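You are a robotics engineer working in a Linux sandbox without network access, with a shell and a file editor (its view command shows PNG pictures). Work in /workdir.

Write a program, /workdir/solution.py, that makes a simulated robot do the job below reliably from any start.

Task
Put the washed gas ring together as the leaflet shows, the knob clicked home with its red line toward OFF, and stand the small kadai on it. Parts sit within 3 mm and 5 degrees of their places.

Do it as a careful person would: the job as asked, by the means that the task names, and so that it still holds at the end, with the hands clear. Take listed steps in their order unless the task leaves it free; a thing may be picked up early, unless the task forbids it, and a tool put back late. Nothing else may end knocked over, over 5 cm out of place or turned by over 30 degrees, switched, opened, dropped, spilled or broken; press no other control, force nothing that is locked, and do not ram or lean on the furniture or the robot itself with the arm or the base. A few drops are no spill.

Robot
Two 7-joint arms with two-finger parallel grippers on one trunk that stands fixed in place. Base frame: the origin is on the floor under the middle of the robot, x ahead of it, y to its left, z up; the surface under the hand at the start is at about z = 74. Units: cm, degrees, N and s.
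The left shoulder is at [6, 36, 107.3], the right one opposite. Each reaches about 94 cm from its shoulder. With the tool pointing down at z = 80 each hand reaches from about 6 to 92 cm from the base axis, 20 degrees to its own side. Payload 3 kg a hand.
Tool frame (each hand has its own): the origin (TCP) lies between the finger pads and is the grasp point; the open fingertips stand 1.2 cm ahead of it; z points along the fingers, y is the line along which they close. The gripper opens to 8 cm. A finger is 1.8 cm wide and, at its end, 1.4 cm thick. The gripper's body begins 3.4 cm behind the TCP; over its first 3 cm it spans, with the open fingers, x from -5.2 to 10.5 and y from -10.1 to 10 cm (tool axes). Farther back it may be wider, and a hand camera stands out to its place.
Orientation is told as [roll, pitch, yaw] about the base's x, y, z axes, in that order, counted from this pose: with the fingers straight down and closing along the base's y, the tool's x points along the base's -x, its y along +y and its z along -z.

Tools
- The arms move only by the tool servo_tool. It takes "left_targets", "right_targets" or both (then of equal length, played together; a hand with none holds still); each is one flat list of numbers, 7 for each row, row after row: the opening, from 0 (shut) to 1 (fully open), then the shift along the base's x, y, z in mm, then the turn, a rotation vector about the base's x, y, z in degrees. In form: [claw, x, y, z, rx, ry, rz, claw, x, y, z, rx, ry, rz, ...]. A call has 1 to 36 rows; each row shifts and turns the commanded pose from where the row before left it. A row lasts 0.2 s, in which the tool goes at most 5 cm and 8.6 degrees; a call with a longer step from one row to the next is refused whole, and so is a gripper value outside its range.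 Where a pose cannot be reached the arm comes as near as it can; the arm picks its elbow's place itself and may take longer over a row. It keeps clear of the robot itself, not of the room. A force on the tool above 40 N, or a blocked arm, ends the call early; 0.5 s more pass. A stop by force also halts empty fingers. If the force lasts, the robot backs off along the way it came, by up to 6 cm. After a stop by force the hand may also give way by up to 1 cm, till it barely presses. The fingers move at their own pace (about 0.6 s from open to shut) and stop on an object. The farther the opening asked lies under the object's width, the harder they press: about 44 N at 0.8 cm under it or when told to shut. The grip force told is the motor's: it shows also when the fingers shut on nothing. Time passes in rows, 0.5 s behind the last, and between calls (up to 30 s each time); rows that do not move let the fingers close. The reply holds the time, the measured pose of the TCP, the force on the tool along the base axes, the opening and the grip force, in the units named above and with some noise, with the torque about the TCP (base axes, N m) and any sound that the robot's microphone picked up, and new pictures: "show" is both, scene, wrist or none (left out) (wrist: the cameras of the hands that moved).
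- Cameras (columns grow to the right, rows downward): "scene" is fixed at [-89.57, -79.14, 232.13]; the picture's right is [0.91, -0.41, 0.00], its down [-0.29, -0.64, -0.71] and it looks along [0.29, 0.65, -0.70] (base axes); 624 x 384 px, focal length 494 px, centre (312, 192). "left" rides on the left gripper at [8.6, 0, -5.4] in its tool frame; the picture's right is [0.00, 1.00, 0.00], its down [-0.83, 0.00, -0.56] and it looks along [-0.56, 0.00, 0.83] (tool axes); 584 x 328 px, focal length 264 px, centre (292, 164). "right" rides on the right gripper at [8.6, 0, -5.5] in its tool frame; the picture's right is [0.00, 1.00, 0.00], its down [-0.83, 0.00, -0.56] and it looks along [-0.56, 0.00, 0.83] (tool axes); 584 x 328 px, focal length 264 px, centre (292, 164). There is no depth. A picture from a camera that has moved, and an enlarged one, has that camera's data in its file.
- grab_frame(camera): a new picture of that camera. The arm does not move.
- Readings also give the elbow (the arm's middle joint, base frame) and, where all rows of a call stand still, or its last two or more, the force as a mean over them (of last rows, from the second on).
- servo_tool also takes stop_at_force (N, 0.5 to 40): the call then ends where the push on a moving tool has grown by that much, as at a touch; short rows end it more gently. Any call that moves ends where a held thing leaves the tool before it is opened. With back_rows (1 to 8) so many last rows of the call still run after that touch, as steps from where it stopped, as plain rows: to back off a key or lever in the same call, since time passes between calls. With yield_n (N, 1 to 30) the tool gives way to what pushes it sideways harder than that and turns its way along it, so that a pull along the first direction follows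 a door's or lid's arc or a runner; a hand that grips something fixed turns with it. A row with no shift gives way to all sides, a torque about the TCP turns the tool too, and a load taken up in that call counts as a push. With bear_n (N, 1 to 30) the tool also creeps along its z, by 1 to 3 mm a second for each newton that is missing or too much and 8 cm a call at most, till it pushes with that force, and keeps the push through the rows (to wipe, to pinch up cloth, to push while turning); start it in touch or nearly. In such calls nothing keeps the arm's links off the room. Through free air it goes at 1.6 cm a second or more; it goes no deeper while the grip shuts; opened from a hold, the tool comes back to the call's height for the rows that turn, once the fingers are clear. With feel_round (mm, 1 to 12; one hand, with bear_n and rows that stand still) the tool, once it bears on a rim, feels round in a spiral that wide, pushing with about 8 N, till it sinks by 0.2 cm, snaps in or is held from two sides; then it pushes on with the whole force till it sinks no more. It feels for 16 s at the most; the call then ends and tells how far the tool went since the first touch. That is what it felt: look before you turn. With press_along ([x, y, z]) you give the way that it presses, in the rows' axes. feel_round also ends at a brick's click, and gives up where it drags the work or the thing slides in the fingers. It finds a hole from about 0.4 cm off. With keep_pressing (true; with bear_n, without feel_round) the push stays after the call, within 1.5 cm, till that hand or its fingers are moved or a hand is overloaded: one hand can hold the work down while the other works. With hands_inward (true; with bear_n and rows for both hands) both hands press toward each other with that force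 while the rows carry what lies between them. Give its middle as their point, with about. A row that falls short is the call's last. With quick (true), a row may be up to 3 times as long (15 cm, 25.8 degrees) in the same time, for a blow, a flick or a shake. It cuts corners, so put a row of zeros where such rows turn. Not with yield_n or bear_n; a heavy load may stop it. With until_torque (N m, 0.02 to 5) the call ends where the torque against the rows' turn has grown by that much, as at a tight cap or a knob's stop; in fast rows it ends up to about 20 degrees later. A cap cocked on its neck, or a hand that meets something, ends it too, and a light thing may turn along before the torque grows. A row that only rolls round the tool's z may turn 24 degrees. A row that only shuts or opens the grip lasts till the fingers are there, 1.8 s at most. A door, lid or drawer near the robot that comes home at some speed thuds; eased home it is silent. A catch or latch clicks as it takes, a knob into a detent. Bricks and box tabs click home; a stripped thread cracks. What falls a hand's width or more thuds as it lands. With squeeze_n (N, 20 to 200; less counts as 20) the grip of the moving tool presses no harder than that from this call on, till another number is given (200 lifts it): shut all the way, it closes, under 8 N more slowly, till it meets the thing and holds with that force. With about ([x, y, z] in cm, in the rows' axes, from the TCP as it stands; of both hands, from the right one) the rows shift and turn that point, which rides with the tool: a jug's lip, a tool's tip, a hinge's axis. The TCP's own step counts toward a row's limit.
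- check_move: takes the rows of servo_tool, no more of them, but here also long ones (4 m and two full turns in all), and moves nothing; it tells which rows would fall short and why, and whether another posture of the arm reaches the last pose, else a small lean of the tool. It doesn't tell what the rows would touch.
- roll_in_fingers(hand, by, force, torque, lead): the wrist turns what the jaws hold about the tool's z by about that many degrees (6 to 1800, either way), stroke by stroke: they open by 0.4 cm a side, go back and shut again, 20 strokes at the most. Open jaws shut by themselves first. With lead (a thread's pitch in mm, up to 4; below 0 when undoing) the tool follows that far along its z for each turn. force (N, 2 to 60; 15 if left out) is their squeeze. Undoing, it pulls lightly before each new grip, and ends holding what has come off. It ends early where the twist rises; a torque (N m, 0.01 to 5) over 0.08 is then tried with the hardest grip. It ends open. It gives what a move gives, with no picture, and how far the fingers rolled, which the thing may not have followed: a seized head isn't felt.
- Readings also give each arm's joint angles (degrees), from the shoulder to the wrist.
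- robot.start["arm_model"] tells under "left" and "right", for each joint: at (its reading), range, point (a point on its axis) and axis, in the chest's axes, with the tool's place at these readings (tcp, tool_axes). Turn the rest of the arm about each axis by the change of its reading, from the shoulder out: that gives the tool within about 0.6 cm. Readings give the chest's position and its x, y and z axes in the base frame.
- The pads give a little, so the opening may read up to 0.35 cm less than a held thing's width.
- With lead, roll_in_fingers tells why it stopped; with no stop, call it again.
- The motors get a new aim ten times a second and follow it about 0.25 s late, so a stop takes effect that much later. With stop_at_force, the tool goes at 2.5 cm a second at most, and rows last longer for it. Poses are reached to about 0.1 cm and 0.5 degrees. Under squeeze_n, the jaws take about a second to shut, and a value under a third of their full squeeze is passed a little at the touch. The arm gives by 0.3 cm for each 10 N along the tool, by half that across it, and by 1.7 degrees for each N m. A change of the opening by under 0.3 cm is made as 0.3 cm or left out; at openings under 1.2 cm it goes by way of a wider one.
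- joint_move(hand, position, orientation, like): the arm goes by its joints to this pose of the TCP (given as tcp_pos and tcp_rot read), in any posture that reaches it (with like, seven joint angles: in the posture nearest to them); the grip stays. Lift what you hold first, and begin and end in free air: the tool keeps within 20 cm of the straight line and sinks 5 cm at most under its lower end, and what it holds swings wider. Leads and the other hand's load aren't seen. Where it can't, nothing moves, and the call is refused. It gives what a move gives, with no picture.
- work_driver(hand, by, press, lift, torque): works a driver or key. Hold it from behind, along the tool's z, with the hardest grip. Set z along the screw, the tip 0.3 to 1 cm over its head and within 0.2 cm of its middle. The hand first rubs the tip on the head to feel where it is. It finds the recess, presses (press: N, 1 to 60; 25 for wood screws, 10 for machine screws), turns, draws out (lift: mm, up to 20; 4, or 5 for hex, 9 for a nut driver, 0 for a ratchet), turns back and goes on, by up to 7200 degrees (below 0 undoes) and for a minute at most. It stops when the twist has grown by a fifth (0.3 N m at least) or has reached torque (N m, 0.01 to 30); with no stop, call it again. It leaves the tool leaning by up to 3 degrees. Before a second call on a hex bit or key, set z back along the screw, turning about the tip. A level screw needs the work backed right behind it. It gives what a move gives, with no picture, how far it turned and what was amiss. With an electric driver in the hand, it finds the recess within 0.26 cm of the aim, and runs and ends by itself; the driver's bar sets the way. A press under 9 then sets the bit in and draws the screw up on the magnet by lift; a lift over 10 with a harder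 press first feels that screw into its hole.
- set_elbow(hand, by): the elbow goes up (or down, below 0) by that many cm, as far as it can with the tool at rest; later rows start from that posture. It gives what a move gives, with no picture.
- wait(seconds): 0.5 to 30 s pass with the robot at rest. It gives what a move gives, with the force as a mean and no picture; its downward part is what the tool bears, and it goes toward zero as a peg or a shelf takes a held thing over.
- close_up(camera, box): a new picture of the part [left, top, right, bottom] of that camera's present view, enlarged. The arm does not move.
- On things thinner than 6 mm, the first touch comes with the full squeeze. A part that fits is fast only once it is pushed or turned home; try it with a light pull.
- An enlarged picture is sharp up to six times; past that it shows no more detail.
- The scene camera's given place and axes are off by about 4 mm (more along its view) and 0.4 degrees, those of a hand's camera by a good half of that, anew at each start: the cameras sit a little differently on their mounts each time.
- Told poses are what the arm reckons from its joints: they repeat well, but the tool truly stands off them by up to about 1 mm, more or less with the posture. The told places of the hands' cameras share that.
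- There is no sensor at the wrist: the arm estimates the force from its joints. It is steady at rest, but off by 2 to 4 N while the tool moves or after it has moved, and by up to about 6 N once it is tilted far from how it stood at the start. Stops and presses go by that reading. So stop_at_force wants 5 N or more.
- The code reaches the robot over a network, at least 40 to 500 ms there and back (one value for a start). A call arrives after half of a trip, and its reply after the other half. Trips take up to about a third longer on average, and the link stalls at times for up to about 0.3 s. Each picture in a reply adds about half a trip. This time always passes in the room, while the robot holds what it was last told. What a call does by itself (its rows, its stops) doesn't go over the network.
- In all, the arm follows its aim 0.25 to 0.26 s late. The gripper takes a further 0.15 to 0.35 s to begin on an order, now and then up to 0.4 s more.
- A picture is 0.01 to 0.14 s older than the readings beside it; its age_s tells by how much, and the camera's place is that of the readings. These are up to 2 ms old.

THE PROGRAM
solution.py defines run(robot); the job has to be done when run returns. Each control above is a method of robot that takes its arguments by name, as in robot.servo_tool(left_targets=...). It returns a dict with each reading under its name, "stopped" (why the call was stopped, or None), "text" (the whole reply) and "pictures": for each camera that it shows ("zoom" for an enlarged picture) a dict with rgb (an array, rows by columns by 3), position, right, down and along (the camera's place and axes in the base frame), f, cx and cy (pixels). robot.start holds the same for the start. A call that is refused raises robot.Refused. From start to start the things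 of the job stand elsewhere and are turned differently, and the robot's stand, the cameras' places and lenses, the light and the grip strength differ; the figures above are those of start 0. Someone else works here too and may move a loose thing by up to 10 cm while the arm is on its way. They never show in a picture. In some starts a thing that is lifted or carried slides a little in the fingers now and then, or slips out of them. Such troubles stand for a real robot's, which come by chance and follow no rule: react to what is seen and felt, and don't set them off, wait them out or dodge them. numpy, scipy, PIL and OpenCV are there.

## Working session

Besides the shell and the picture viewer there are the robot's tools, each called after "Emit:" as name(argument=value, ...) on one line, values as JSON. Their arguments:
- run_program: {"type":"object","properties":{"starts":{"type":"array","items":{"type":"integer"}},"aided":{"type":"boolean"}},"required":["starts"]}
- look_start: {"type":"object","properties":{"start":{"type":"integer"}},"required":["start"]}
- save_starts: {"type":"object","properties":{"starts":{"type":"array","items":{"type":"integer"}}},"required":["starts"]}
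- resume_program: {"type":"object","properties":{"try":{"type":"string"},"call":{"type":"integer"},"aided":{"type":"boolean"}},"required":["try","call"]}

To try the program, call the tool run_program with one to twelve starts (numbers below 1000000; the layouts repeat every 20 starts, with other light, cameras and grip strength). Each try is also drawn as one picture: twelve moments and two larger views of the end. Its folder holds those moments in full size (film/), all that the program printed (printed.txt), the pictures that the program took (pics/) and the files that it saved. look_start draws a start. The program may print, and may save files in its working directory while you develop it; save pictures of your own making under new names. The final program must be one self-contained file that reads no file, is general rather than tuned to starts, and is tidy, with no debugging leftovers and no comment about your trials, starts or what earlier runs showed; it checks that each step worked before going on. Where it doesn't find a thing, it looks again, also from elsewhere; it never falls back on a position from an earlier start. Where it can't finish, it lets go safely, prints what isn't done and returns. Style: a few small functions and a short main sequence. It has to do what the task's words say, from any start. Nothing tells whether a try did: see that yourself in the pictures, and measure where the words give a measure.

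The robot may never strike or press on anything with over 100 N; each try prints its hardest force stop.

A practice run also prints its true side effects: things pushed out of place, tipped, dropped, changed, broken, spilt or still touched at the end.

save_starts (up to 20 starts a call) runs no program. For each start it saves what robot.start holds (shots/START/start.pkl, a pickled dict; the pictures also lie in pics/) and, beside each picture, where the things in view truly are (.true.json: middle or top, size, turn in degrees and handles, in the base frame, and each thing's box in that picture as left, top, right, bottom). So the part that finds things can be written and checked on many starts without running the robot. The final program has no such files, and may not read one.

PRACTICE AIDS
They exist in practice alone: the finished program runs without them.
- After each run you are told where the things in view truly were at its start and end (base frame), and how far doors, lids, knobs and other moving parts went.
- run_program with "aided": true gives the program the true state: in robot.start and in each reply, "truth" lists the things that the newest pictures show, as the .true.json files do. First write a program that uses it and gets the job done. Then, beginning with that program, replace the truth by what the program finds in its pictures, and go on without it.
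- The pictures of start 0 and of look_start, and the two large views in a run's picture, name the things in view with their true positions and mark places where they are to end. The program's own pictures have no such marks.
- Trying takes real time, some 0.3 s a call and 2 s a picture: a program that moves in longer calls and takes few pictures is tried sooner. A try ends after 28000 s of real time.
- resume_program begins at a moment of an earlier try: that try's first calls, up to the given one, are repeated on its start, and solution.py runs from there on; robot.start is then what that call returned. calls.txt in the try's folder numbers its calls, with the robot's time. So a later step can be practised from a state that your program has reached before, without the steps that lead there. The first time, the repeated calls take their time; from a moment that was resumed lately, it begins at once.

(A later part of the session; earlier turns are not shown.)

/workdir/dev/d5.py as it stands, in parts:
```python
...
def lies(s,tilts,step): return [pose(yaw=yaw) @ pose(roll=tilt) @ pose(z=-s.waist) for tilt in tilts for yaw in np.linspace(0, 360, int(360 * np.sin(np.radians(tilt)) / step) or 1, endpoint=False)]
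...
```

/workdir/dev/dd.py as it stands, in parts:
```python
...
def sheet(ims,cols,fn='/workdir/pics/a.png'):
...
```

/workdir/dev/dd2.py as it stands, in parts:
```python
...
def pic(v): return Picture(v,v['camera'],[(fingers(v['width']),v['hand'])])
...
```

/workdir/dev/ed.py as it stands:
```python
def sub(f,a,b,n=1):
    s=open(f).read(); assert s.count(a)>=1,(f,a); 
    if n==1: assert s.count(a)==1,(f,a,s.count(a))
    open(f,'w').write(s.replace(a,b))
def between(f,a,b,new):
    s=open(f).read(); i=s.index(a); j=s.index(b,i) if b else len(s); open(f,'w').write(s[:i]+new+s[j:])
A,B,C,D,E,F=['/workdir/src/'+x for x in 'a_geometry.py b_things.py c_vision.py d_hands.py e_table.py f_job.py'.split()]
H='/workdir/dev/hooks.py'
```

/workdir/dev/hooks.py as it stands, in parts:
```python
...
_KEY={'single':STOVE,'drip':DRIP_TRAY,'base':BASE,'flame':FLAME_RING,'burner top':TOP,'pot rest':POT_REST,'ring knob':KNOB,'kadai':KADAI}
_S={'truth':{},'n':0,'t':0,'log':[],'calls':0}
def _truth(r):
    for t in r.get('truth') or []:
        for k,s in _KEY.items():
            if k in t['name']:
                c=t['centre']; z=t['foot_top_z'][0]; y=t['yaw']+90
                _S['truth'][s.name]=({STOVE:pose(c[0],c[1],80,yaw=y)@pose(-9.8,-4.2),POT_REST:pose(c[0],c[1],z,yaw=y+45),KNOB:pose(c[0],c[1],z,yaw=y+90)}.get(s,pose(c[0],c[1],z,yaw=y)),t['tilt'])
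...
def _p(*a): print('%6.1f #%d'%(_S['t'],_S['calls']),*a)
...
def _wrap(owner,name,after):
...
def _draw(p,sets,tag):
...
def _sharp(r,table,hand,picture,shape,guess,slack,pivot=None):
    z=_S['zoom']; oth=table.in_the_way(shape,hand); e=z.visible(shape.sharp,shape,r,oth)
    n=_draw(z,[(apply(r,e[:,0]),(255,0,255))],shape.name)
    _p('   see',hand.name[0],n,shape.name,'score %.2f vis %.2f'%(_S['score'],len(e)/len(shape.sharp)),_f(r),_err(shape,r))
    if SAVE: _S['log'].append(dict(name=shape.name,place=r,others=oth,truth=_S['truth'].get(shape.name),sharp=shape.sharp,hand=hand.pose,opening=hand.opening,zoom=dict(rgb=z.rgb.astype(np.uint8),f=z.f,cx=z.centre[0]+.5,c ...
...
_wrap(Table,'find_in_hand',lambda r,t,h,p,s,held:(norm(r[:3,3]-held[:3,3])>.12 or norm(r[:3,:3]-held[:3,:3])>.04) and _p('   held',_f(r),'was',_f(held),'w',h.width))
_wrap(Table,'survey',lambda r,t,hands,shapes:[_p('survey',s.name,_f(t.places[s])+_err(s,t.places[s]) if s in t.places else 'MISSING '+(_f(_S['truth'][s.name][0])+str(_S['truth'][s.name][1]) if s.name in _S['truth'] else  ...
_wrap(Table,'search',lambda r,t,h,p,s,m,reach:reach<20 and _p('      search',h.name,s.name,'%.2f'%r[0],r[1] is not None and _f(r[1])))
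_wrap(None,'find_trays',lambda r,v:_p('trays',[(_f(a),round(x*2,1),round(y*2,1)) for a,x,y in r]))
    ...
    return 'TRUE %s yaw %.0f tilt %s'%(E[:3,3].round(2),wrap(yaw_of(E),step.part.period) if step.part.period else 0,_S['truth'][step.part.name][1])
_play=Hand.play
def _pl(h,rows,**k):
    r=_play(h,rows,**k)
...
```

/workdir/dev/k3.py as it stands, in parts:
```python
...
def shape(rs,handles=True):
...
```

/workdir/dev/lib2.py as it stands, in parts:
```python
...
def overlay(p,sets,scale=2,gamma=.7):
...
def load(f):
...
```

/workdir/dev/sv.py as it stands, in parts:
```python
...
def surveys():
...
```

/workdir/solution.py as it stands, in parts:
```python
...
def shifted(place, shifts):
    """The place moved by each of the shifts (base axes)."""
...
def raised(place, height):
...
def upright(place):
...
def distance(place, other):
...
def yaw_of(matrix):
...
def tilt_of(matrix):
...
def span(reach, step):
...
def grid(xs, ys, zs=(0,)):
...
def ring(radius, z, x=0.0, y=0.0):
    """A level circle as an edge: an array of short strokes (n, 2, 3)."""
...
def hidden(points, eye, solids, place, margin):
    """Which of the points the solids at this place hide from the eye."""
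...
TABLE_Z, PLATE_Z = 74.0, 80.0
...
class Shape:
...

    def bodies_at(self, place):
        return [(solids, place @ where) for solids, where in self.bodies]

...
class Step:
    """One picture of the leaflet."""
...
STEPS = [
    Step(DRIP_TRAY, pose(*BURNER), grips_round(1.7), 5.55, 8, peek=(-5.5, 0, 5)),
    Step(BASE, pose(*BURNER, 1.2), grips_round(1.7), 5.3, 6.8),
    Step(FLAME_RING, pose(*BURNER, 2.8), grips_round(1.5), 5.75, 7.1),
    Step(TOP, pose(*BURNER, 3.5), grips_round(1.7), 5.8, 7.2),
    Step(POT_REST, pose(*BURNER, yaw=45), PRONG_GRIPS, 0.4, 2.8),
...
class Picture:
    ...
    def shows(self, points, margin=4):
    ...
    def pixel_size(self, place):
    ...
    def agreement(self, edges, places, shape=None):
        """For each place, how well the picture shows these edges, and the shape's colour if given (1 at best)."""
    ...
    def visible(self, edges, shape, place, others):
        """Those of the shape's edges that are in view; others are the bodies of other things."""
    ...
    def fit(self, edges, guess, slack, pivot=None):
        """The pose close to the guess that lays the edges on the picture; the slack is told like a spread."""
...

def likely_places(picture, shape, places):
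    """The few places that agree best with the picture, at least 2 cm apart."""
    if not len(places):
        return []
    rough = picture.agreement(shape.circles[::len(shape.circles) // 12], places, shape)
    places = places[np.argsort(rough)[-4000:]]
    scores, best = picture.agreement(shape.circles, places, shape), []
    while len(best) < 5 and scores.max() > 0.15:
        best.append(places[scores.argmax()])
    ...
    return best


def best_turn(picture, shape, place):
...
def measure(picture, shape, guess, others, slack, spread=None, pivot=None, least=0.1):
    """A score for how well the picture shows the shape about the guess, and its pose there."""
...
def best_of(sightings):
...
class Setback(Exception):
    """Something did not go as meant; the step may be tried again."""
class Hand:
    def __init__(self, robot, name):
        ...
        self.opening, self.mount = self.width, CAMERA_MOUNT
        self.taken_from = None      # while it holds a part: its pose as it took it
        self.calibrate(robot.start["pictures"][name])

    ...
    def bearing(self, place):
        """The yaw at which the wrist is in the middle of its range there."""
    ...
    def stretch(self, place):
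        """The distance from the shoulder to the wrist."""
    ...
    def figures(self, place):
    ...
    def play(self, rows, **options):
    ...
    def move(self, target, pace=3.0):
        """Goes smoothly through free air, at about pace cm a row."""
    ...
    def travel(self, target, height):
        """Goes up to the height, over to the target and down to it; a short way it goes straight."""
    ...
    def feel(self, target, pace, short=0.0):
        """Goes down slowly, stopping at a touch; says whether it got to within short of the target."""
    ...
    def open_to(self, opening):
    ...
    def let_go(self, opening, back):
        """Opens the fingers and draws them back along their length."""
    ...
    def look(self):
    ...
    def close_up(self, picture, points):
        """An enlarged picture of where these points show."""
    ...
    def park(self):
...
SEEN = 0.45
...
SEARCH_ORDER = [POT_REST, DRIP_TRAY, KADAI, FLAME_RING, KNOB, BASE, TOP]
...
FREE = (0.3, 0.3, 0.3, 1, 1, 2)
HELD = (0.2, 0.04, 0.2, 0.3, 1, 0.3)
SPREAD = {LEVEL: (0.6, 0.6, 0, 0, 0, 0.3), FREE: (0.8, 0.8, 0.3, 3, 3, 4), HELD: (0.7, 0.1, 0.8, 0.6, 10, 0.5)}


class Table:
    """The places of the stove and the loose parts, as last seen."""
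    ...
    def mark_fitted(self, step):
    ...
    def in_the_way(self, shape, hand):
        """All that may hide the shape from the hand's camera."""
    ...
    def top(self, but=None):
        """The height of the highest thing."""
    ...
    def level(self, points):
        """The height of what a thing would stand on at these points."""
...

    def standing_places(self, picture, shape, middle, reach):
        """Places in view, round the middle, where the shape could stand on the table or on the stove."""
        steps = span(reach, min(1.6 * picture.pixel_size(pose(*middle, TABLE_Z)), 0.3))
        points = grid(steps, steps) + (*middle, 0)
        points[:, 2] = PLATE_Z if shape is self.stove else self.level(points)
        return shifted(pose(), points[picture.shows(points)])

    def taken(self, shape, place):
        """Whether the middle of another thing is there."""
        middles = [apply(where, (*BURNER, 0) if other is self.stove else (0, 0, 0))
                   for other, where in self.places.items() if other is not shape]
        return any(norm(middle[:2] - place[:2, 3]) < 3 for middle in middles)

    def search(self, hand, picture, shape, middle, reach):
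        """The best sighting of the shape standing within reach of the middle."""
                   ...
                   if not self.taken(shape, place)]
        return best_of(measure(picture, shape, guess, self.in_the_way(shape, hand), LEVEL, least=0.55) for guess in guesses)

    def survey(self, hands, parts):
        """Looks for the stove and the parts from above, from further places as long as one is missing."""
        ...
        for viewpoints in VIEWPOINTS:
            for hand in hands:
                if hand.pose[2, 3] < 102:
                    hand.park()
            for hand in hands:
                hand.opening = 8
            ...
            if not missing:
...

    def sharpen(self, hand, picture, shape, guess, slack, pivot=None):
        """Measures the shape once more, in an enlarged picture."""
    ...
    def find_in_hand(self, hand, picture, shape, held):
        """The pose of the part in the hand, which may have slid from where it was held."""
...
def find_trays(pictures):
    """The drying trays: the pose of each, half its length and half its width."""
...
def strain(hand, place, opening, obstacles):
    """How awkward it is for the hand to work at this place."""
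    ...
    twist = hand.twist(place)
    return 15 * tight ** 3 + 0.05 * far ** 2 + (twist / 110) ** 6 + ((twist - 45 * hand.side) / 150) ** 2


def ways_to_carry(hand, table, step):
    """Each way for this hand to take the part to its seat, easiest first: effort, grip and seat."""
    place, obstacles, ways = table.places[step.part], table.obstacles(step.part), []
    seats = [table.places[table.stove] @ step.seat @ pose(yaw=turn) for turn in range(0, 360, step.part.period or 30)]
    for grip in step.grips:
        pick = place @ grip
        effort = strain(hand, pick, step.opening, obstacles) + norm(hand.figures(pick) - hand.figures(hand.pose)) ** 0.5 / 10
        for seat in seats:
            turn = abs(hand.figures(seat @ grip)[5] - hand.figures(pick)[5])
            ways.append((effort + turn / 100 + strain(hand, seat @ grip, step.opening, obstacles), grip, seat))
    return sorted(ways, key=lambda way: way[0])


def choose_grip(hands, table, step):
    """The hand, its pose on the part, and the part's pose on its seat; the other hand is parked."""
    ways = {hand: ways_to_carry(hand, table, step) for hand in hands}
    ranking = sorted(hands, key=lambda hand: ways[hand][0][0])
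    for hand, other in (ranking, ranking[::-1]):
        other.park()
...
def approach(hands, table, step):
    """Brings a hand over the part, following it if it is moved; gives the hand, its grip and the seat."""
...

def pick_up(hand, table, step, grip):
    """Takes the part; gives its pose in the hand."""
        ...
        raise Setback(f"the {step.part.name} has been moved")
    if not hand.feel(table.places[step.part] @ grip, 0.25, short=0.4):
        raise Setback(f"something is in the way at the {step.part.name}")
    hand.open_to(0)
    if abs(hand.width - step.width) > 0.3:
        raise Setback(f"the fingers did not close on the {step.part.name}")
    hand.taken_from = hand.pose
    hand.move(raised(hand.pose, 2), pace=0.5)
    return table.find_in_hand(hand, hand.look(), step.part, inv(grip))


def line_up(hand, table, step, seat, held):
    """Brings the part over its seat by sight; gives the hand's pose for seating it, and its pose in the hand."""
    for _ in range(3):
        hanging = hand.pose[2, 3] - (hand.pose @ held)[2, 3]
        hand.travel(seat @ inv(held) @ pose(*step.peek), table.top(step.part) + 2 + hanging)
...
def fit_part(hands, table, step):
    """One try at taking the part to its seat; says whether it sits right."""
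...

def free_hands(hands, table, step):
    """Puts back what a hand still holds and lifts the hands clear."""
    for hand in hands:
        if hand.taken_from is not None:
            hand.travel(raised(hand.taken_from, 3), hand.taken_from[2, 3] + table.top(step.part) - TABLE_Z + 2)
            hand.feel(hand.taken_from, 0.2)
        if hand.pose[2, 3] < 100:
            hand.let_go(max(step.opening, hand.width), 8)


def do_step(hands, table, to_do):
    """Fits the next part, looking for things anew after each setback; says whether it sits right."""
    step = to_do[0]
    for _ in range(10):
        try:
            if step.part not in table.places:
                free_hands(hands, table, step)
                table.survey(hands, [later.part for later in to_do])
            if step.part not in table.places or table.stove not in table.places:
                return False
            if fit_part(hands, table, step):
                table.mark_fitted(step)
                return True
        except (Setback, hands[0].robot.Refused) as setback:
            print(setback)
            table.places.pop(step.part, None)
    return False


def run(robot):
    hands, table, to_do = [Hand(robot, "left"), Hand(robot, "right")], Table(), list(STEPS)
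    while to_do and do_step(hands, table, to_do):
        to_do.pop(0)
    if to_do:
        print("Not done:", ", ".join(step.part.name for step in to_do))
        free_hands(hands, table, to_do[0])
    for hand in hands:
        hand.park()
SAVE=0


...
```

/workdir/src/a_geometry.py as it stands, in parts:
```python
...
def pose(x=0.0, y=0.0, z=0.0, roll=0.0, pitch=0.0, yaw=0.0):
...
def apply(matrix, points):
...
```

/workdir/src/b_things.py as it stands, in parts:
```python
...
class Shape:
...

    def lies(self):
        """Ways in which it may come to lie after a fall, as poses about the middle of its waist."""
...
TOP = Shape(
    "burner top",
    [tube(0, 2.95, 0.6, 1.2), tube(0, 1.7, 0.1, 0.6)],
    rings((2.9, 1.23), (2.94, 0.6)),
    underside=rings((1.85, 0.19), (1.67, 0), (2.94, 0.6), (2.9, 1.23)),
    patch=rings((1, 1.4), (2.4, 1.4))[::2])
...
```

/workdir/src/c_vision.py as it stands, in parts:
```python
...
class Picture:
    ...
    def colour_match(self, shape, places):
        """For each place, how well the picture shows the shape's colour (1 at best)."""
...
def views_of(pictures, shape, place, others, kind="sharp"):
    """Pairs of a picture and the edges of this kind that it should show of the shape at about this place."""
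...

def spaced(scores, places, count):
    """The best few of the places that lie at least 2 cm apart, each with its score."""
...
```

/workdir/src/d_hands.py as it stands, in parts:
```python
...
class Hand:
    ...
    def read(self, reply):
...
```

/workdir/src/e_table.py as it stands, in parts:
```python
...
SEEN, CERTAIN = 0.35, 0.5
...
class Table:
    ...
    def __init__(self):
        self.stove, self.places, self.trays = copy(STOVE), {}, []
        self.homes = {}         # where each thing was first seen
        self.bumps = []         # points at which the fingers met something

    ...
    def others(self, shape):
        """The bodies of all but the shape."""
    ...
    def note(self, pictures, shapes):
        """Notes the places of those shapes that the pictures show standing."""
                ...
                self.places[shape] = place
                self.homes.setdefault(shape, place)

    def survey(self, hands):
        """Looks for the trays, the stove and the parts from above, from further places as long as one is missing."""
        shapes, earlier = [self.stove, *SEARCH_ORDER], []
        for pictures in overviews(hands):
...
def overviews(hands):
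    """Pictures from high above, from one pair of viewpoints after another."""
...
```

```bash
cd /workdir && cat > /tmp/t.py <<'E'
exec(open('/workdir/dev/dd2.py').read())
for n,vs,tr in pickle.load(open('/workdir/dev/surveys.pkl','rb')):
    if n==9:
        sheet([overlay(pic(v),[(apply(pose(*tr['burner top']),TOP.circles[:,0]),(255,0,255))],1,.8) for v in vs],2)
E
python3 /tmp/t.py
```

```text
(no output)
```

View /workdir/pics/a.png

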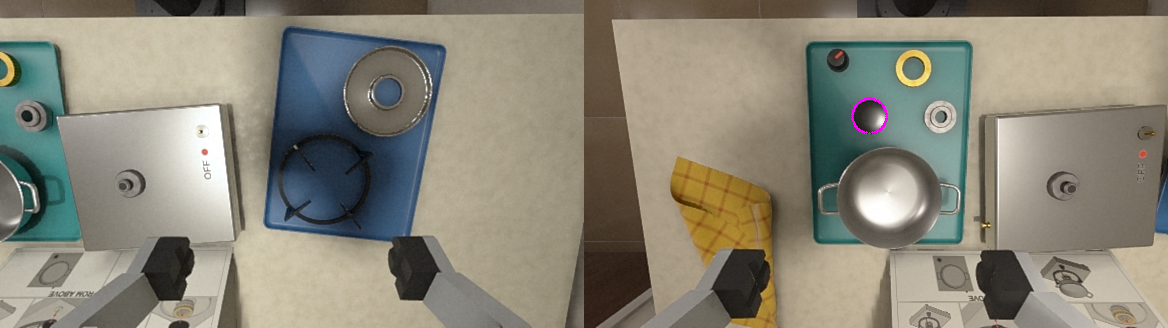

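```bash
cd /workdir && cat > /tmp/e.py <<'E'
exec(open('dev/ed.py').read())
between(B,'    def lies(self):','    def bodies_at','''    def lies(self, step):
        """Ways in which it may come to lie after a fall, as poses about the middle of its waist."""
        step, most = (step, 180) if self.underside else (step / 2.5, 40)
        return [pose(yaw=yaw) @ pose(roll=tilt) @ pose(z=-self.waist) for tilt in np.arange(0, most + 1, step)
                for yaw in np.linspace(0, 360, int(360 * np.sin(np.radians(tilt)) / step) or 1, endpoint=False)]

    def lowest(self, place):
        return min(place[2, 3], apply(place, self.points)[:, 2].min())

''')
between(C,'def likely_places','def spaced','''def likely_places(picture, shape, edges, places, before=None):
    """The few places at which the picture best shows these edges of the shape, and the one before did not."""
    for some in (edges[::len(edges) // 12], edges):
        scores = picture.agreement(some, places) - (before.agreement(some, places).clip(0) if before else 0)
        scores *= picture.colour_match(shape, places)
        best = np.argsort(scores)[-3000:]
        scores, places = scores[best], places[best]
    return spaced(scores, places, 5)


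''')
sub(E,'''        self.homes = {}         # where each thing was first seen
''','''        self.first_pictures = []
        self.vacated = []       # free, flat places from which parts were taken
''')
sub(E,"                self.homes.setdefault(shape, place)\n","")
between(E,'    def standing_places(','    def taken(','''    def standing_places(self, picture, shape, middle, reach):
        """Places in view, round the middle, where the shape could stand on the table, the stove or its seat."""
        steps = span(reach, min(1.6 * picture.pixel_size(pose(*middle, TABLE_Z)), 0.3))
        points = grid(steps, steps) + (*middle, 0)
        points[:, 2] = PLATE_Z if shape is self.stove else self.level(points)
        for seat in [self.seat(step, pose()) for step in STEPS if step.part is shape and self.stove in self.places]:
            points[norm(points[:, :2] - seat[:2, 3], axis=1) < 0.7 * shape.radius, 2] = seat[2, 3]
        leaflet = max((place[0, 3] + max(x, y) + 2 for place, x, y in self.trays), default=np.inf)
        return shifted(pose(), points[picture.shows(points) & (points[:, 0] < leaflet)])

''')
sub(E,"least=0.55","least=0.45")
between(E,'        shapes, earlier = [','    def sharpen(','''        shapes = [self.stove, *SEARCH_ORDER]
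        for pictures in overviews(hands):
            self.first_pictures += pictures
            if len(self.trays) < 2:
                self.trays = find_trays(self.first_pictures)
            self.note(pictures, [shape for shape in shapes if shape not in self.places])
            if len(self.places) == len(shapes):
                break

''')
sub(E,'''        for hand in hands:
            if hand.pose[2, 3] < 102:
                hand.park()
''','''        for hand in hands:
            if hand.pose[2, 3] < 102:
                hand.park()
''')
open('src/ee_lost.py','w').write('''

# ---------------------------------------------------------------- finding a part that was lost

def likely_spots(table, pictures, part):
    """The few points at which pictures from above most likely show the part, lying any way."""
    sightings, above = [], (0, 0, 100)
    for picture, before in zip(pictures, table.first_pictures):
        sightings.append(table.search(picture, part, picture.eye[:2], 50))
        floor = table.standing_places(picture, part, picture.eye[:2], 50)
        for lie in part.lies(30) if len(floor) else ():
            face = part.face(lie, above)
            edges = face.circles[~hidden(apply(lie, face.circles[:, 0]), above, *part.bodies_at(lie)[0], -0.03)]
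            found = likely_places(picture, face, edges, floor @ raised(lie, -part.lowest(lie)), before)
            sightings += [(score * (0.75 + 0.25 * abs(lie[2, 2])), place) for score, place in found]
    sightings = [(score, place @ pose(z=part.waist)) for score, place in sightings if score > 0.2]
    return [pose(*place[:3, 3]) for _, place in spaced(*zip(*sightings), 3)] if sightings else []


def look_round(hands, table, part, spot):
    """Pictures of the spot from three sides, plain and enlarged."""
    hand, other = sorted(hands, key=lambda hand: hand.stretch(spot))
    other.park()
    height = max(table.top() + 4, spot[2, 3] + 2 * part.radius + 4)
    over, back = pose(*spot[:2, 3], height), 0.67 * (height - spot[2, 3]) - 5
    pictures, enlarged = [], []
    for twist in (90, 10, -70):
        hand.travel(over @ pose(yaw=hand.bearing(over) + twist * hand.side) @ pose(x=-back), height)
        pictures.append(hand.look())
        enlarged.append(hand.close_up(pictures[-1], apply(spot, ring(part.radius + 1, 0)[:, 0])))
    return pictures, enlarged


def sight_lying(pictures, enlarged, part, spot, others):
    """The best sighting of the part near the spot, lying any way."""
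    shifts, guesses = grid(*[span(1.8, 0.2)] * 3), []
    for lie in part.lies(22.5):
        views = views_of(pictures, part, spot @ lie, others, "circles")
        if views:
            places = shifted(spot @ lie, shifts)
            scores = agreement([(picture, edges[::len(edges) // 20 + 1]) for picture, edges in views], places)
            guesses.append((scores.max(), places[scores.argmax()]))
    guesses = [best_turn(pictures[1], part, place) for _, place in sorted(guesses, key=lambda guess: -guess[0])[:12]]
    score, place = best_of(measure(pictures, part, guess, others, TUMBLED, SPREAD[TUMBLED], least=0.6) for guess in guesses)
    if score > SEEN and part.underside:
        place = max((fit(views_of(enlarged, part, guess, others), guess, TUMBLED)
                     for guess in (place, place @ pose(z=2 * part.waist, roll=180))),
                    key=lambda place: sum(len(edges) * (picture.agreement(edges, place[None])[0] - 0.2)
                                          for picture, edges in views_of(enlarged, part, place, others)))
    return score, place


def track_down(hands, table, part):
    """Looks from above for the stove and a part that was lost, then closely wherever the part may lie."""
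    examined = []
    for pictures in overviews(hands):
        table.note(pictures, [table.stove])
        best = 0, None
        for spot in likely_spots(table, pictures, part):
            if best[0] < CERTAIN and all(distance(spot, other) > 1.2 for other in examined):
                examined.append(spot)
                best = best_of([best, sight_lying(*look_round(hands, table, part, spot), part, spot, table.others(part))])
        if best[0] > SEEN:
            table.places[part] = best[1]
            return
''')
sub(E,"HELD = (0.2, 0.04, 0.2, 0.3, 1, 0.3)\n","HELD = (0.2, 0.04, 0.2, 0.3, 1, 0.3)\nTUMBLED = (0.3, 0.3, 0.3, 3, 3, 2)\n")
sub(E,"HELD: (0.7, 0.1, 0.8, 0.6, 10, 0.5)}","HELD: (0.7, 0.1, 0.8, 0.6, 10, 0.5),\n          TUMBLED: (0.3, 0.3, 0.3, 10, 10, 4)}")

sub(F,"    return 15 * tight ** 3 + 0.05 * far ** 2 + (twist / 110) ** 6 + ((twist - 45 * hand.side) / 150) ** 2",
"    turned = (twist / 110) ** 6 + ((twist - 45 * hand.side) / 150) ** 2 + (tilt_of(place) / 25) ** 2\n    return 15 * tight ** 3 + 0.05 * far ** 2 + turned")
between(F,'def ways_to_carry','def choose_grip','''def ways_to_carry(hand, table, step):
    """Each way for this hand to take the part to its seat, easiest first: effort, grip and seat."""
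    place, obstacles, ways = table.places[step.part], table.obstacles(step.part), []
    floor = grid(span(14, 1), span(14, 1)) + place[:3, 3]
    floor[:, 2] = table.level(floor) - 0.9
    seats = [table.places[table.stove] @ step.seat @ pose(yaw=turn) for turn in range(0, 360, step.part.period or 30)]
    for grip, shallower in product(step.grips, (0, 0.3)):
        grip = grip @ pose(z=shallower)
        pick = place @ grip
        effort = strain(hand, pick, step.opening, np.vstack([obstacles, floor])) + 40 * shallower
        effort += norm(hand.figures(pick) - hand.figures(hand.pose)) ** 0.5 / 10
        for seat in seats:
            turn = abs(hand.figures(seat @ grip)[5] - hand.figures(pick)[5])
            ways.append((effort + turn / 100 + strain(hand, seat @ grip, step.opening, obstacles), grip, seat))
    return sorted(ways, key=lambda way: way[0])


''')
between(F,'    if not hand.feel(table.places[step.part] @ grip','def line_up','''    if not hand.feel(table.places[step.part] @ grip, 0.25, short=0.4):
        table.bumps.append(apply(hand.pose, [(0, side * (step.opening / 2 + 0.7), -1.2) for side in (-1, 1)]))
        raise Setback(f"something is in the way at the {step.part.name}")
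    grasp(hand, step, hand.pose)
    if tilt_of(place) < 3 and place[2, 3] < TABLE_Z + 1:
        table.vacated.append(upright(place))
    hand.move(raised(hand.pose, 2), pace=0.5)
    return table.find_in_hand(hand, hand.look(), step.part, inv(grip))


''')
sub(F,'def pick_up(','''def grasp(hand, step, way_back):
    """Shuts the fingers on the part; way_back is the hand's pose for putting it down again."""
    hand.open_to(0)
    if abs(hand.width - step.width) > 0.3:
        raise Setback(f"the fingers did not close on the {step.part.name}")
    hand.way_back = way_back


def pick_up(''')
sub(F,"hand.pose[2, 3] - (hand.pose @ held)[2, 3]","hand.pose[2, 3] - step.part.lowest(hand.pose @ held)")
between(F,'def free_hands',None,'''def free_hands(hands, table, step):
    """Puts down what a hand still holds and takes the hands clear."""
    for hand in sorted(hands, key=lambda hand: hand.way_back is not None):
        if hand.way_back is not None:
            hand.travel(raised(hand.way_back, 3), hand.way_back[2, 3] + table.top(step.part) - TABLE_Z + 2)
            hand.feel(hand.way_back, 0.2)
        if hand.pose[2, 3] < 102:
            hand.let_go(max(step.opening, hand.width + 1), 8)
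            hand.park()


# ---------------------------------------------------------------- righting a part that has fallen over

def free_place(hand, table, step, grip):
    """The easiest pose for the hand to stand the part where one stood before."""
    obstacles = table.obstacles(step.part)
    return min((place @ pose(yaw=yaw) @ grip for place in table.vacated for yaw in range(0, 360, 15)),
               key=lambda place: strain(hand, place, step.opening, obstacles))


def hand_over(giver, taker, table, step, held):
    """Passes the part from one hand to the other, face to face, which turns it over."""
    giver.travel(pose(48, 0, 100, roll=-90 * giver.side) @ pose(yaw=45), 100)
    held = table.find_in_hand(giver, giver.look(), step.part, held)
    grip = pose(z=step.grips[0][2, 3])
    target = giver.pose @ held @ grip @ pose(yaw=yaw_of(inv(held)) + 90)
    taker.opening = step.opening
    for back in (14, 3):
        taker.move(target @ pose(z=back))
    if not taker.feel(target, 0.25, short=0.4):
        raise Setback("the hands did not meet")
    grasp(taker, step, free_place(taker, table, step, grip))
    giver.let_go(giver.width + 1.5, 10)
    giver.park()


def set_upright(hands, table, step):
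    """Stands a part that lies upside down or on its edge on its foot."""
    part, place = step.part, table.places[step.part]
    upside_down = tilt_of(place) > 130
    turn = pose(roll=180) @ pose(z=0.95) if upside_down else pose(pitch=75)
    grips = [pose(z=part.waist, yaw=yaw) @ turn for yaw in range(0, 360, 10)]
    taking = Step(part, inv(table.places[table.stove]) @ place, grips, 2 * part.radius - 0.1, 2 * part.radius + 1.4)
    hand, grip, _ = approach(hands, table, taking)
    held = pick_up(hand, table, taking, grip)
    if upside_down:
        giver, hand = sorted(hands, key=lambda other: other is not hand)
        hand_over(giver, hand, table, step, held)
    else:
        hand.way_back = free_place(hand, table, taking, pose(z=2, pitch=45))
    table.places[part] = min(table.vacated, key=lambda place: distance(place, hand.way_back))
    free_hands(hands, table, step)


# ---------------------------------------------------------------- the job

def do_step(hands, table, step):
    """Fits one part, looking for it anew after each setback; says whether it sits right."""
    for _ in range(10):
        try:
            if not table.first_pictures:
                table.survey(hands)
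            if step.part not in table.places:
                free_hands(hands, table, step)
                track_down(hands, table, step.part)
            if step.part not in table.places or table.stove not in table.places:
                return False
            if tilt_of(table.places[step.part]) > 50:
                set_upright(hands, table, step)
            if fit_part(hands, table, step):
                table.mark_fitted(step)
                return True
        except (Setback, hands[0].robot.Refused) as setback:
            print(setback)
            table.places.pop(step.part, None)
    return False


def run(robot):
    hands, table, to_do = [Hand(robot, "left"), Hand(robot, "right")], Table(), list(STEPS)
    while to_do and do_step(hands, table, to_do[0]):
        to_do.pop(0)
    try:
        if to_do:
            print("Not done:", ", ".join(step.part.name for step in to_do))
            free_hands(hands, table, to_do[0])
        for hand in hands:
            hand.park()
    except (Setback, robot.Refused) as setback:
        print(setback)
''')
sub(D,"self.taken_from = None      # while it holds a part: its pose as it took it","self.way_back = None        # while it holds a part: its pose for putting that down")
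sub(D,"taken_from","way_back",0)

# hooks
sub(H,"oth=table.in_the_way(shape,hand); e=z.visible(shape.sharp,shape,r,oth)","oth=table.others(shape); e=z.visible(shape.face(r,z.eye).sharp,shape,r,oth); oth=oth+z.fingers")
sub(H,"lambda r,t,hands,shapes:[","lambda r,t,hands:[")
sub(H,"[t.stove,*shapes]])","[t.stove,*SEARCH_ORDER]])")
sub(H,"lambda r,t,h,p,s,m,reach:reach<20 and _p('      search',h.name,s.name","lambda r,t,p,s,m,reach:reach<20 and _p('      search',s.name")
sub(H,"                c=t['centre']; z=","                _S['raw'][s.name]=dict(t,when=_S['t']); c=t['centre']; z=")
sub(H,"_S={'truth':{},","_S={'truth':{},'raw':{},'ex':[],")
sub(H,"_play=Hand.play\n",'''def _pk(p): return dict(rgb=p.rgb.astype(np.uint8),f=p.f,cx=p.centre[0]+.5,cy=p.centre[1]+.5,camera=p.camera,fingers=p.fingers)
def _raw(s):
    t=_S['raw'].get(s.name); return 'true %s tilt %s age %.0f'%(t['centre'],t['tilt'],_S['t']-t['when']) if t else ''
_wrap(None,'likely_spots',lambda r,t,ps,part:(_p('spots',part.name,[x[:3,3].round(1).tolist() for x in r],_raw(part)),_S.__setitem__('table',t)))
def _ex(r,pictures,enlarged,part,spot,others):
    n=[_draw(z,[(apply(r[1],e[:,0]),(255,0,255))],'ex '+part.name) for z,e in views_of(enlarged,part,r[1],others)][:1] if r[1] is not None else ''
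    _p('EXAMINE',part.name,n,'score %.2f'%r[0],r[1] is not None and (apply(r[1],(0,0,part.waist)).round(1),'tilt %.0f'%tilt_of(r[1])),_raw(part))
    t=_S['table']
    _S['ex'].append(dict(name=part.name,pictures=[_pk(p) for p in pictures],enlarged=[_pk(p) for p in enlarged],spot=spot,others=others,truth=_S['raw'].get(part.name),t=_S['t'],result=r,stove=(t.places[t.stove],t.stove.sharp,t.stove.points)))
    pickle.dump(_S['ex'],open('ex.pkl','wb'))
_wrap(None,'sight_lying',_ex)
_wrap(None,'hand_over',lambda r,g,t,tb,step,h:_p('HANDED OVER',step.part.name))
_wrap(None,'set_upright',lambda r,hs,t,step:_p('SET UPRIGHT',step.part.name,_raw(step.part)))
_play=Hand.play
''')
E
python3 /tmp/e.py
cat > dev/inject.py <<'E'

# ---- dev: let parts fall during the carry (PLAN: probability per small part / per large part)
_INJ={'rng':None,'arm':None,'done':set()}
_line_up0=line_up
def line_up(hand,table,step,seat,held):
    rng=_INJ['rng']; small=step.part.underside is not None
    if step.part.name not in _INJ['done'] and rng.random()<(PSMALL if small else PLARGE):
        _INJ['done'].add(step.part.name)
        height=table.top(step.part)+2+hand.pose[2,3]-step.part.lowest(hand.pose@held); target=seat@inv(held)@pose(*step.peek)
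        hand.move(raised(hand.pose,height-hand.pose[2,3]))
        if target[2,3]<height: target=raised(target,height-target[2,3])
        change=hand.figures(target)-hand.figures(hand.pose)
        time=np.linspace(0,1,3+int(max(norm(change[:3])/3,abs(change[3:]).sum()/5.4)))
        rows=hand.rows(hand.pose,target,[*(time*time*(3-2*time)),1,1,1]); cut=int(rng.uniform(.12,.6)*len(rows))
        for r in rows[cut:]: r[0]=step.opening/8
        hand.way_back=None; hand.play(rows[:cut+4]); hand.opening=step.opening
        raise Setback('INJECTED DROP '+step.part.name)
    _INJ['done'].add(step.part.name)
    return _line_up0(hand,table,step,seat,held)
_run1=_run
def _run(robot):
    _INJ['rng']=np.random.default_rng(int(robot.start['pictures']['scene']['rgb'].sum())%100000+SEED); _run1(robot)
E
cat > dev/build.sh <<'E'
cd /workdir; cat src/*.py > solution.py
if [ "$1" != final ]; then echo "SAVE=${1:-0}" >> solution.py; cat dev/hooks.py >> solution.py; fi
if [ -n "$2" ]; then echo "PSMALL,PLARGE,SEED=$2" >> solution.py; cat dev/inject.py >> solution.py; fi
python3 -c "
import numpy as np
exec(open('solution.py').read())
print('ok',len(open('solution.py').read().splitlines()))"
E
ls src; sh dev/build.sh 0 1,0.3,0
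```

```text
a_geometry.py
b_things.py
c_vision.py
d_hands.py
e_table.py
ee_lost.py
f_job.py
ok 1197
```

Emit:
run_program(starts=[21], aided=true)

```text
start 21: the program ran to its end; ended at 770 s after 412 calls; force stops 1, the hardest at 40 N; side effects: none; picture: runs/022_start21/film.png
truly, at the start (base frame, cm): single gas ring middle [52.9, 17.3, 78.2], turned 92.0 degrees; round drip tray middle [35.8, 53.9, 75.0], turned -91.0 degrees; grey burner base middle [40.6, -2.6, 75.5], turned 111.0 degrees; brass flame ring middle [34.9, -10.8, 75.0], turned -88.0 degrees; black burner top middle [42.1, -16.5, 75.1], turned -88.0 degrees; four prong pot rest middle [52.5, 44.9, 77.4], turned -91.0 degrees; small aluminium kadai middle [55.9, -9.5, 77.5], turned -90.0 degrees; black gas ring knob middle [37.2, -25.1, 75.6], turned -12.0 degrees; teal drying tray middle [47.5, -13.1, 74.6], turned -88.0 degrees; gas ring leaflet middle [78.0, 18.0, 87.3], turned -90.0 degrees; blue drying tray middle [44.9, 48.6, 74.6], turned -91.0 degrees; yellow napkin middle [66.1, -40.9, 74.6], its own corners [[58.7, -40.8, 74.1], [48.4, -50.4, 74.2], [67.1, -34.7, 74.2], [85.5, -34.3, 74.9]], 54% lying open
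truly, at the end (base frame, cm): single gas ring middle [52.9, 17.3, 78.2], turned 92.0 degrees; round drip tray middle [50.0, 17.2, 80.6], turned -92.0 degrees; brass flame ring middle [50.1, 17.2, 83.5], turned -89.0 degrees; black burner top middle [50.0, 17.2, 84.2], turned -97.0 degrees; four prong pot rest middle [50.0, 17.3, 83.0], turned -88.0 degrees; small aluminium kadai middle [55.9, -9.6, 77.5], turned -90.0 degrees; black gas ring knob middle [52.8, 3.7, 75.2], turned 38.0 degrees; blue drying tray middle [44.9, 48.6, 74.6], turned -91.0 degrees; gas ring leaflet middle [78.0, 18.0, 87.3], turned -90.0 degrees
104.72]
the left hand did not arrive: out of reach
 764.6 #406 SETBACK the left hand did not arrive: out of reach [43.17, 29.78, 104.95]
the left hand did not arrive: out of reach
 765.5 #407 SETBACK the left hand did not arrive: out of reach [43.19, 29.76, 105.18]
the left hand did not arrive: out of reach
 766.4 #408 SETBACK the left hand did not arrive: out of reach [43.18, 29.77, 105.39]
the left hand did not arrive: out of reach
 767.3 #409 SETBACK the left hand did not arrive: out of reach [43.24, 29.88, 105.5]
the left hand did not arrive: out of reach
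 768.2 #410 SETBACK the left hand did not arrive: out of reach [43.27, 29.84, 105.73]
the left hand did not arrive: out of reach
 769.1 #411 SETBACK the left hand did not arrive: out of reach [43.24, 29.85, 105.86]
the left hand did not arrive: out of reach
Not done: knob, kadai
 770.3 #412 SETBACK the left hand did not arrive: out of reach [43.04, 30.47, 105.78]
the left hand did not arrive: out of reach
 770.3 #412 END cpu 122
```

```bash
cd /workdir && grep -vE "   see|survey|^the |^INJ|   open|row " runs/022_start21/printed.txt | cut -c1-190 | head -90
```

```text
   6.6 #5 trays [('[45.25 48.37 74.00 | 0.0 0.0 0.0]', 34.5, 28.2), ('[47.33 -12.92 74.00 | 0.0 0.0 2.2]', 35.8, 28.2)]
  16.7 #7 grip drip tray left [35.64 54.06 76.10 | -0.0 -0.0 -10.0] seat [49.88 17.14 80.00 | -0.0 -0.0 3.1] clear 1.3
  53.8 #35 SEATED drip tray [-0.03 -0.01 -0.19 | 0.0 0.0 0.0] TRUE [0.12 0.09 0.  ] yaw 0 tilt 0
  53.8 #36 grip burner base left [40.62 -2.61 76.40 | -0.0 0.0 -70.0] seat [49.97 17.18 81.19 | 0.0 -0.0 3.8] clear 0.3
  76.4 #50 SETBACK INJECTED DROP burner base [49.64, 16.65, 91.02]
  94.0 #59 spots burner base [[45.2, 7.9, 81.0], [45.0, 2.6, 75.2], [46.2, 14.0, 82.6]] true [45.4, 7.8, 81.1] tilt 0 age 0
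 123.4 #69 EXAMINE burner base ['o011'] score 0.52 (array([45.4,  7.8, 80.9]), 'tilt 0') true [45.4, 7.8, 81.1] tilt 0 age 0
 137.9 #72 grip burner base right [45.40 7.81 81.58 | -0.0 -0.1 43.6] seat [49.90 17.20 81.20 | -0.0 0.0 -177.1] clear 0.4
 158.9 #87    held [0.04 -0.00 -2.02 | 0.1 -0.1 140.0] was [0.04 -0.00 -1.73 | 0.1 -0.1 140.0] w 5.19
 173.6 #99 SEATED burner base [-0.00 0.02 0.02 | 0.0 -0.0 0.0] TRUE [ 0.01 -0.01  0.  ] yaw 0 tilt 0
 183.8 #102 grip flame ring left [34.87 -10.85 75.90 | -0.0 0.0 -30.0] seat [50.11 17.18 82.80 | 0.0 -0.0 2.9] clear 1.1
 207.8 #116 SETBACK INJECTED DROP flame ring [49.02, 15.02, 92.04]
 225.4 #125 spots flame ring [[45.7, 8.4, 82.0], [45.4, 3.1, 74.6], [45.1, 5.2, 76.0]] true [45.7, 8.7, 81.3] tilt 13 age 0
 254.2 #135 EXAMINE flame ring ['o024'] score 0.56 (array([45.7,  8.7, 81.2]), 'tilt 13') true [45.7, 8.7, 81.3] tilt 13 age 0
 268.2 #138 grip flame ring right [45.57 8.54 82.01 | -0.6 -13.1 61.7] seat [49.96 17.25 82.80 | -0.0 -0.0 -117.4] clear 0.6
 303.9 #165 SEATED flame ring [-0.04 -0.00 0.06 | 0.0 -0.0 0.0] TRUE [ 0.01 -0.01  0.  ] yaw 0 tilt 0
 303.9 #166 grip burner top right [42.15 -16.58 76.10 | 0.0 -0.0 50.0] seat [50.08 17.16 83.50 | -0.0 -0.0 2.5] clear 2.0
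 326.4 #180    ! servo_tool  thud
 326.4 #180 SETBACK INJECTED DROP burner top [46.51, 2.3, 90.79]
 345.2 #189 spots burner top [[43.2, -5.7, 75.3], [50.0, 17.2, 84.4], [53.5, 13.4, 82.7]] true [43.2, -5.6, 75.1] tilt 0 age 0
 370.7 #199 EXAMINE burner top ['o037'] score 0.73 (array([43.2, -5.6, 75.3]), 'tilt 0') true [43.2, -5.6, 75.1] tilt 0 age 0
 384.6 #202 grip burner top left [43.16 -5.63 76.10 | 0.2 -0.4 1.4] seat [49.94 17.23 83.50 | -0.0 -0.0 2.8] clear 0.6
 398.9 #210    feel off [-0.03  0.01 -0.16] F [0.1 1.6 1.6]
 418.1 #225    feel off [ 0.01 -0.05  0.2 ] F [2.8 2.7 6.7]
 423.8 #230 SEATED burner top [-0.07 -0.03 0.01 | -0.0 -0.0 0.0] TRUE [ 0.11 -0.01  0.  ] yaw 0 tilt 0
 423.8 #231 grip pot rest left [47.77 49.54 79.80 | -0.0 0.0 -45.6] seat [50.02 17.20 79.99 | -0.0 -0.0 47.8] clear 2.0
 439.5 #242    held [6.49 0.00 -5.14 | 0.0 -0.0 90.0] was [6.50 0.00 -5.40 | 0.0 0.0 90.0] w 0.39
 444.4 #244 SETBACK INJECTED DROP pot rest [46.01, 29.91, 92.74]
 461.0 #253 spots pot rest [[51.2, 33.8, 77.1], [51.0, 18.6, 81.4], [48.9, 17.7, 81.4]] true [51.4, 35.2, 80.6] tilt 24 age 0
 488.0 #263 EXAMINE pot rest ['o050'] score 0.54 (array([51.4, 34.1, 77.9]), 'tilt 24') true [51.4, 35.2, 80.6] tilt 24 age 0
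 488.0 #264 grip pot rest left [46.80 40.32 80.61 | -16.6 -17.3 -42.6] seat [49.86 17.19 80.00 | -0.0 0.0 -132.4] clear 2.0
 515.1 #280    NOT FOUND stove 0.35 o057
 515.1 #280       search stove 0.31 [62.48 21.85 80.00 | -0.0 -0.0 -177.9]
 515.1 #280 SETBACK the stove is not where it was [45.07, 21.53, 93.42]
 524.6 #283    feel off [ 0.05 -0.04  0.05] F [ 0.9 -1.   2.5]
 543.2 #292 spots pot rest [[51.4, 33.6, 77.1], [50.8, 18.6, 81.4], [48.5, 18.6, 81.4]] true [51.4, 35.0, 80.6] tilt 24 age 0
 570.6 #302 EXAMINE pot rest ['o058'] score 0.54 (array([51.5, 33.9, 77.9]), 'tilt 24') true [51.4, 35.0, 80.6] tilt 24 age 0
 570.6 #303 grip pot rest left [46.81 40.18 80.59 | -17.2 -17.4 -42.3] seat [49.86 17.23 80.00 | 0.0 0.0 -132.2] clear 2.0
 614.4 #331 SEATED pot rest [0.00 0.00 -0.14 | 0.0 0.0 0.0] TRUE [ 0.14 -0.16  0.  ] yaw 0 tilt 0
 614.4 #332 grip knob left [37.24 -25.22 76.35 | 0.0 -0.0 -80.7] seat [62.22 25.23 80.30 | 0.0 0.0 -87.7] clear 0.2
 621.8 #335    NOT FOUND knob 0.03 o068
 621.8 #335       search knob 0.67 [42.53 -21.09 74.40 | -0.0 -0.0 170.0]
 621.8 #337 grip knob left [42.58 -21.15 76.26 | 0.0 -0.0 -78.0] seat [62.22 25.23 80.30 | 0.0 0.0 -87.7] clear 1.0
 628.0 #343 grip knob left [44.63 -19.45 76.33 | 0.0 0.0 -118.8] seat [62.22 25.23 80.30 | 0.0 0.0 -87.7] clear 1.7
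 652.0 #358 SETBACK INJECTED DROP knob [57.42, 12.64, 90.29]
 670.2 #367 spots knob [[57.0, 19.0, 82.2], [56.8, 15.1, 82.2], [44.5, 13.3, 82.2]] true [52.8, 3.7, 75.2] tilt 0 age 0
 697.7 #377 EXAMINE knob ['o074'] score 0.27 (array([55.8, 18.6, 81. ]), 'tilt 63') true [52.8, 3.7, 75.2] tilt 0 age 0
 717.4 #386 EXAMINE knob ['o077'] score 0.41 (array([58.3, 16.3, 79.7]), 'tilt 116') true [52.8, 3.7, 75.2] tilt 0 age 0
 738.2 #395 EXAMINE knob ['o080'] score 0.25 (array([44.8, 13.2, 82.5]), 'tilt 119') true [52.8, 3.7, 75.2] tilt 0 age 0
 738.2 #396 grip knob left [58.34 16.33 79.75 | 4.4 -40.6 -6.6] seat [58.56 16.30 79.85 | 115.7 3.3 -93.7] clear -0.1
 762.3 #404 SETBACK the left hand did not arrive: out of reach [43.17, 29.74, 104.49]
 763.7 #405 SETBACK the left hand did not arrive: out of reach [43.18, 29.76, 104.72]
 764.6 #406 SETBACK the left hand did not arrive: out of reach [43.17, 29.78, 104.95]
 765.5 #407 SETBACK the left hand did not arrive: out of reach [43.19, 29.76, 105.18]
 766.4 #408 SETBACK the left hand did not arrive: out of reach [43.18, 29.77, 105.39]
 767.3 #409 SETBACK the left hand did not arrive: out of reach [43.24, 29.88, 105.5]
 768.2 #410 SETBACK the left hand did not arrive: out of reach [43.27, 29.84, 105.73]
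 769.1 #411 SETBACK the left hand did not arrive: out of reach [43.24, 29.85, 105.86]
Not done: knob, kadai
 770.3 #412 SETBACK the left hand did not arrive: out of reach [43.04, 30.47, 105.78]
 770.3 #412 END cpu 122
                                                                                                                                                                                              
```

```bash
cd /workdir && sed -n '394,406p' runs/022_start21/calls.txt | cut -c1-330; ls runs/022_start21/pics | grep -E "^36[5-8]|^39[5-9]|^40"; python3 - <<'E'
from PIL import Image
import glob
R='runs/022_start21/'
fs=sorted(glob.glob(R+'pics/36[67]*.png'))[:2]+glob.glob(R+'o057*')+glob.glob(R+'o077*')
print(fs)
W=Image.new('RGB',(1168,656))
for i,f in enumerate(fs): W.paste(Image.open(f),(584*(i%2),328*(i//2)))
W.save('pics/a.png')
E
```

```text
394 738.4 s grab_frame
395 738.7 s close_up
396 743.0 s check_move
397 750.9 s servo_tool
398 751.8 s servo_tool
399 753.2 s servo_tool
400 754.7 s servo_tool
401 756.8 s servo_tool
402 758.3 s servo_tool
403 760.0 s servo_tool
404 762.3 s servo_tool
405 763.7 s servo_tool
406 764.6 s servo_tool
366_left.json
366_left.png
367_zoom.json
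367_zoom.png
395_left.json
395_left.png
396_zoom.json
396_zoom.png
400_left.json
400_left.png
401_zoom.json
401_zoom.png
['runs/022_start21/pics/366_left.png', 'runs/022_start21/pics/367_zoom.png', 'runs/022_start21/o057_lost_stove.jpg', 'runs/022_start21/o077_ex_knob.jpg']
```

View /workdir/pics/a.png

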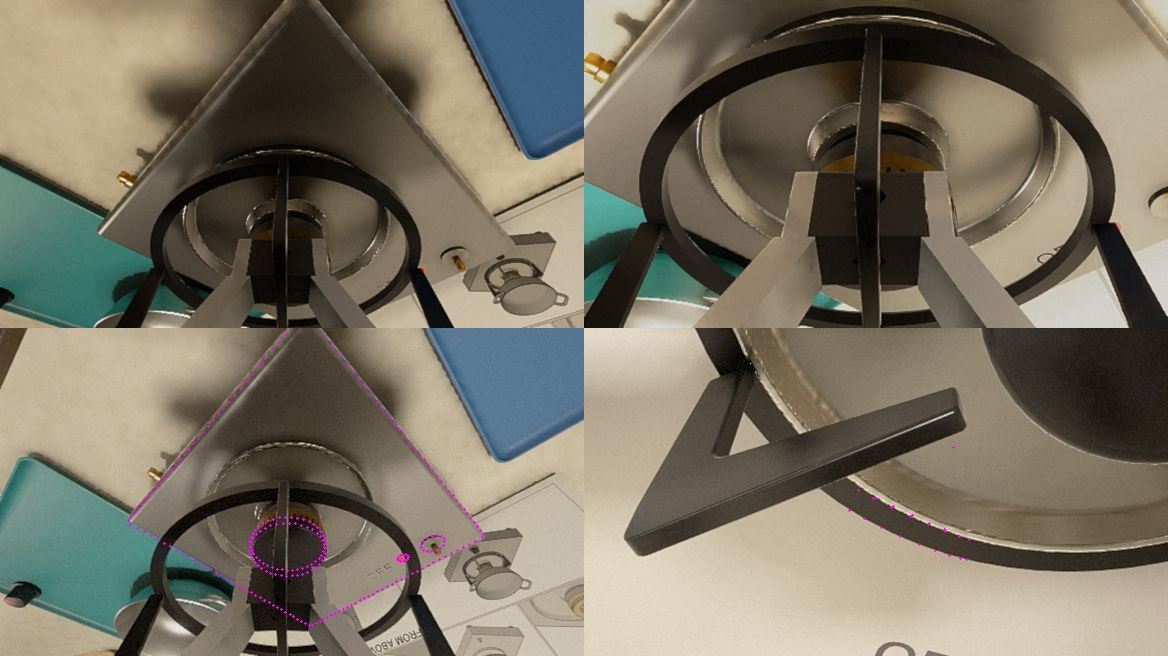

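```bash
cd /workdir && ls runs/022_start21/pics/*.png | tail -26 | xargs -n1 basename | tr '\n' ' '; tail -3 runs/022_start21/calls.txt; python3 - <<'E'
from PIL import Image
import glob
R='runs/022_start21/'
fs=sorted(glob.glob(R+'pics/*_right.png'))[-1]; n=int(fs.split('/')[-1][:3]); fs=[R+'pics/%03d_left.png'%(n-1),fs]
print(fs)
W=Image.new('RGB',(1168,328))
for i,f in enumerate(fs): W.paste(Image.open(f),(584*(i%2),328*(i//2)))
W.save('pics/a.png')
E
```

```text
392_left.png 393_zoom.png 395_left.png 396_zoom.png 400_left.png 401_zoom.png 412_left.png 413_right.png 416_left.png 417_zoom.png 420_left.png 421_zoom.png 423_left.png 424_zoom.png 426_left.png 427_zoom.png 429_left.png 430_zoom.png 432_left.png 433_zoom.png 435_left.png 436_zoom.png 439_left.png 440_zoom.png 442_left.png 443_zoom.png 410 768.2 s servo_tool
411 769.1 s servo_tool
412 770.3 s servo_tool
['runs/022_start21/pics/412_left.png', 'runs/022_start21/pics/413_right.png']
```

View /workdir/pics/a.png

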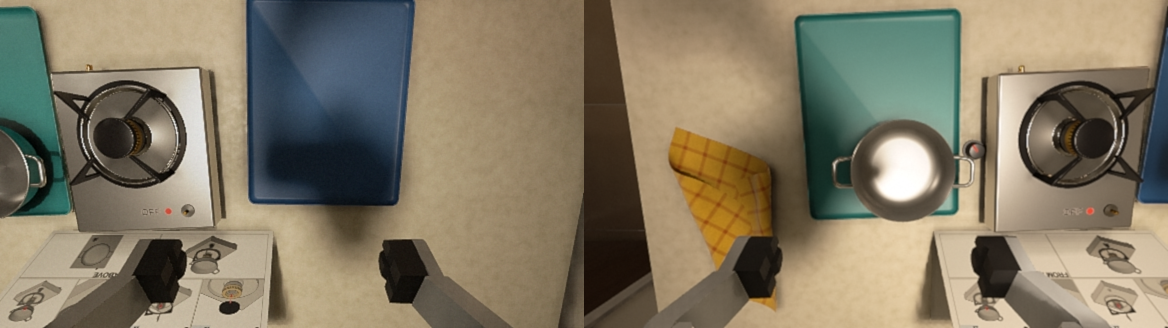

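```bash
cd /workdir && grep -n -A12 "738.2 #396" runs/022_start21/printed.txt | cut -c1-200; sed -n '385,396p' runs/022_start21/calls.txt; head -3 runs/022_start21/calls.txt
```

```text
140: 738.2 #396 grip knob left [58.34 16.33 79.75 | 4.4 -40.6 -6.6] seat [58.56 16.30 79.85 | 115.7 3.3 -93.7] clear -0.1
141- 753.2 #399    ! servo_tool stopped in row 4 (left hand): the force on the tool passed its limit at 40 N (the readings None
142- 753.2 #399 SETBACK the left hand did not arrive: stopped in row 4 (left hand): the force on the tool passed its limit at 40 N (the readings are from after the stop); the commanded pose is now the
143-the left hand did not arrive: stopped in row 4 (left hand): the force on the tool passed its limit at 40 N (the readings are from after the stop); the commanded pose is now the measured one
144- 754.7 #400    open 6.15 w 6.15 F [-0.1  1.  -0.6]
145- 762.3 #404 SETBACK the left hand did not arrive: out of reach [43.17, 29.74, 104.49]
146-the left hand did not arrive: out of reach
147- 763.7 #405 SETBACK the left hand did not arrive: out of reach [43.18, 29.76, 104.72]
148-the left hand did not arrive: out of reach
149- 764.6 #406 SETBACK the left hand did not arrive: out of reach [43.17, 29.78, 104.95]
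150-the left hand did not arrive: out of reach
151- 765.5 #407 SETBACK the left hand did not arrive: out of reach [43.19, 29.76, 105.18]
152-the left hand did not arrive: out of reach
385 717.6 s grab_frame
386 717.9 s close_up
387 728.7 s servo_tool
388 728.9 s grab_frame
389 729.2 s close_up
390 733.4 s servo_tool
391 733.6 s grab_frame
392 734.0 s close_up
393 738.2 s servo_tool
394 738.4 s grab_frame
395 738.7 s close_up
396 743.0 s check_move
1 1.7 s servo_tool
2 4.5 s servo_tool
3 6.6 s servo_tool
```

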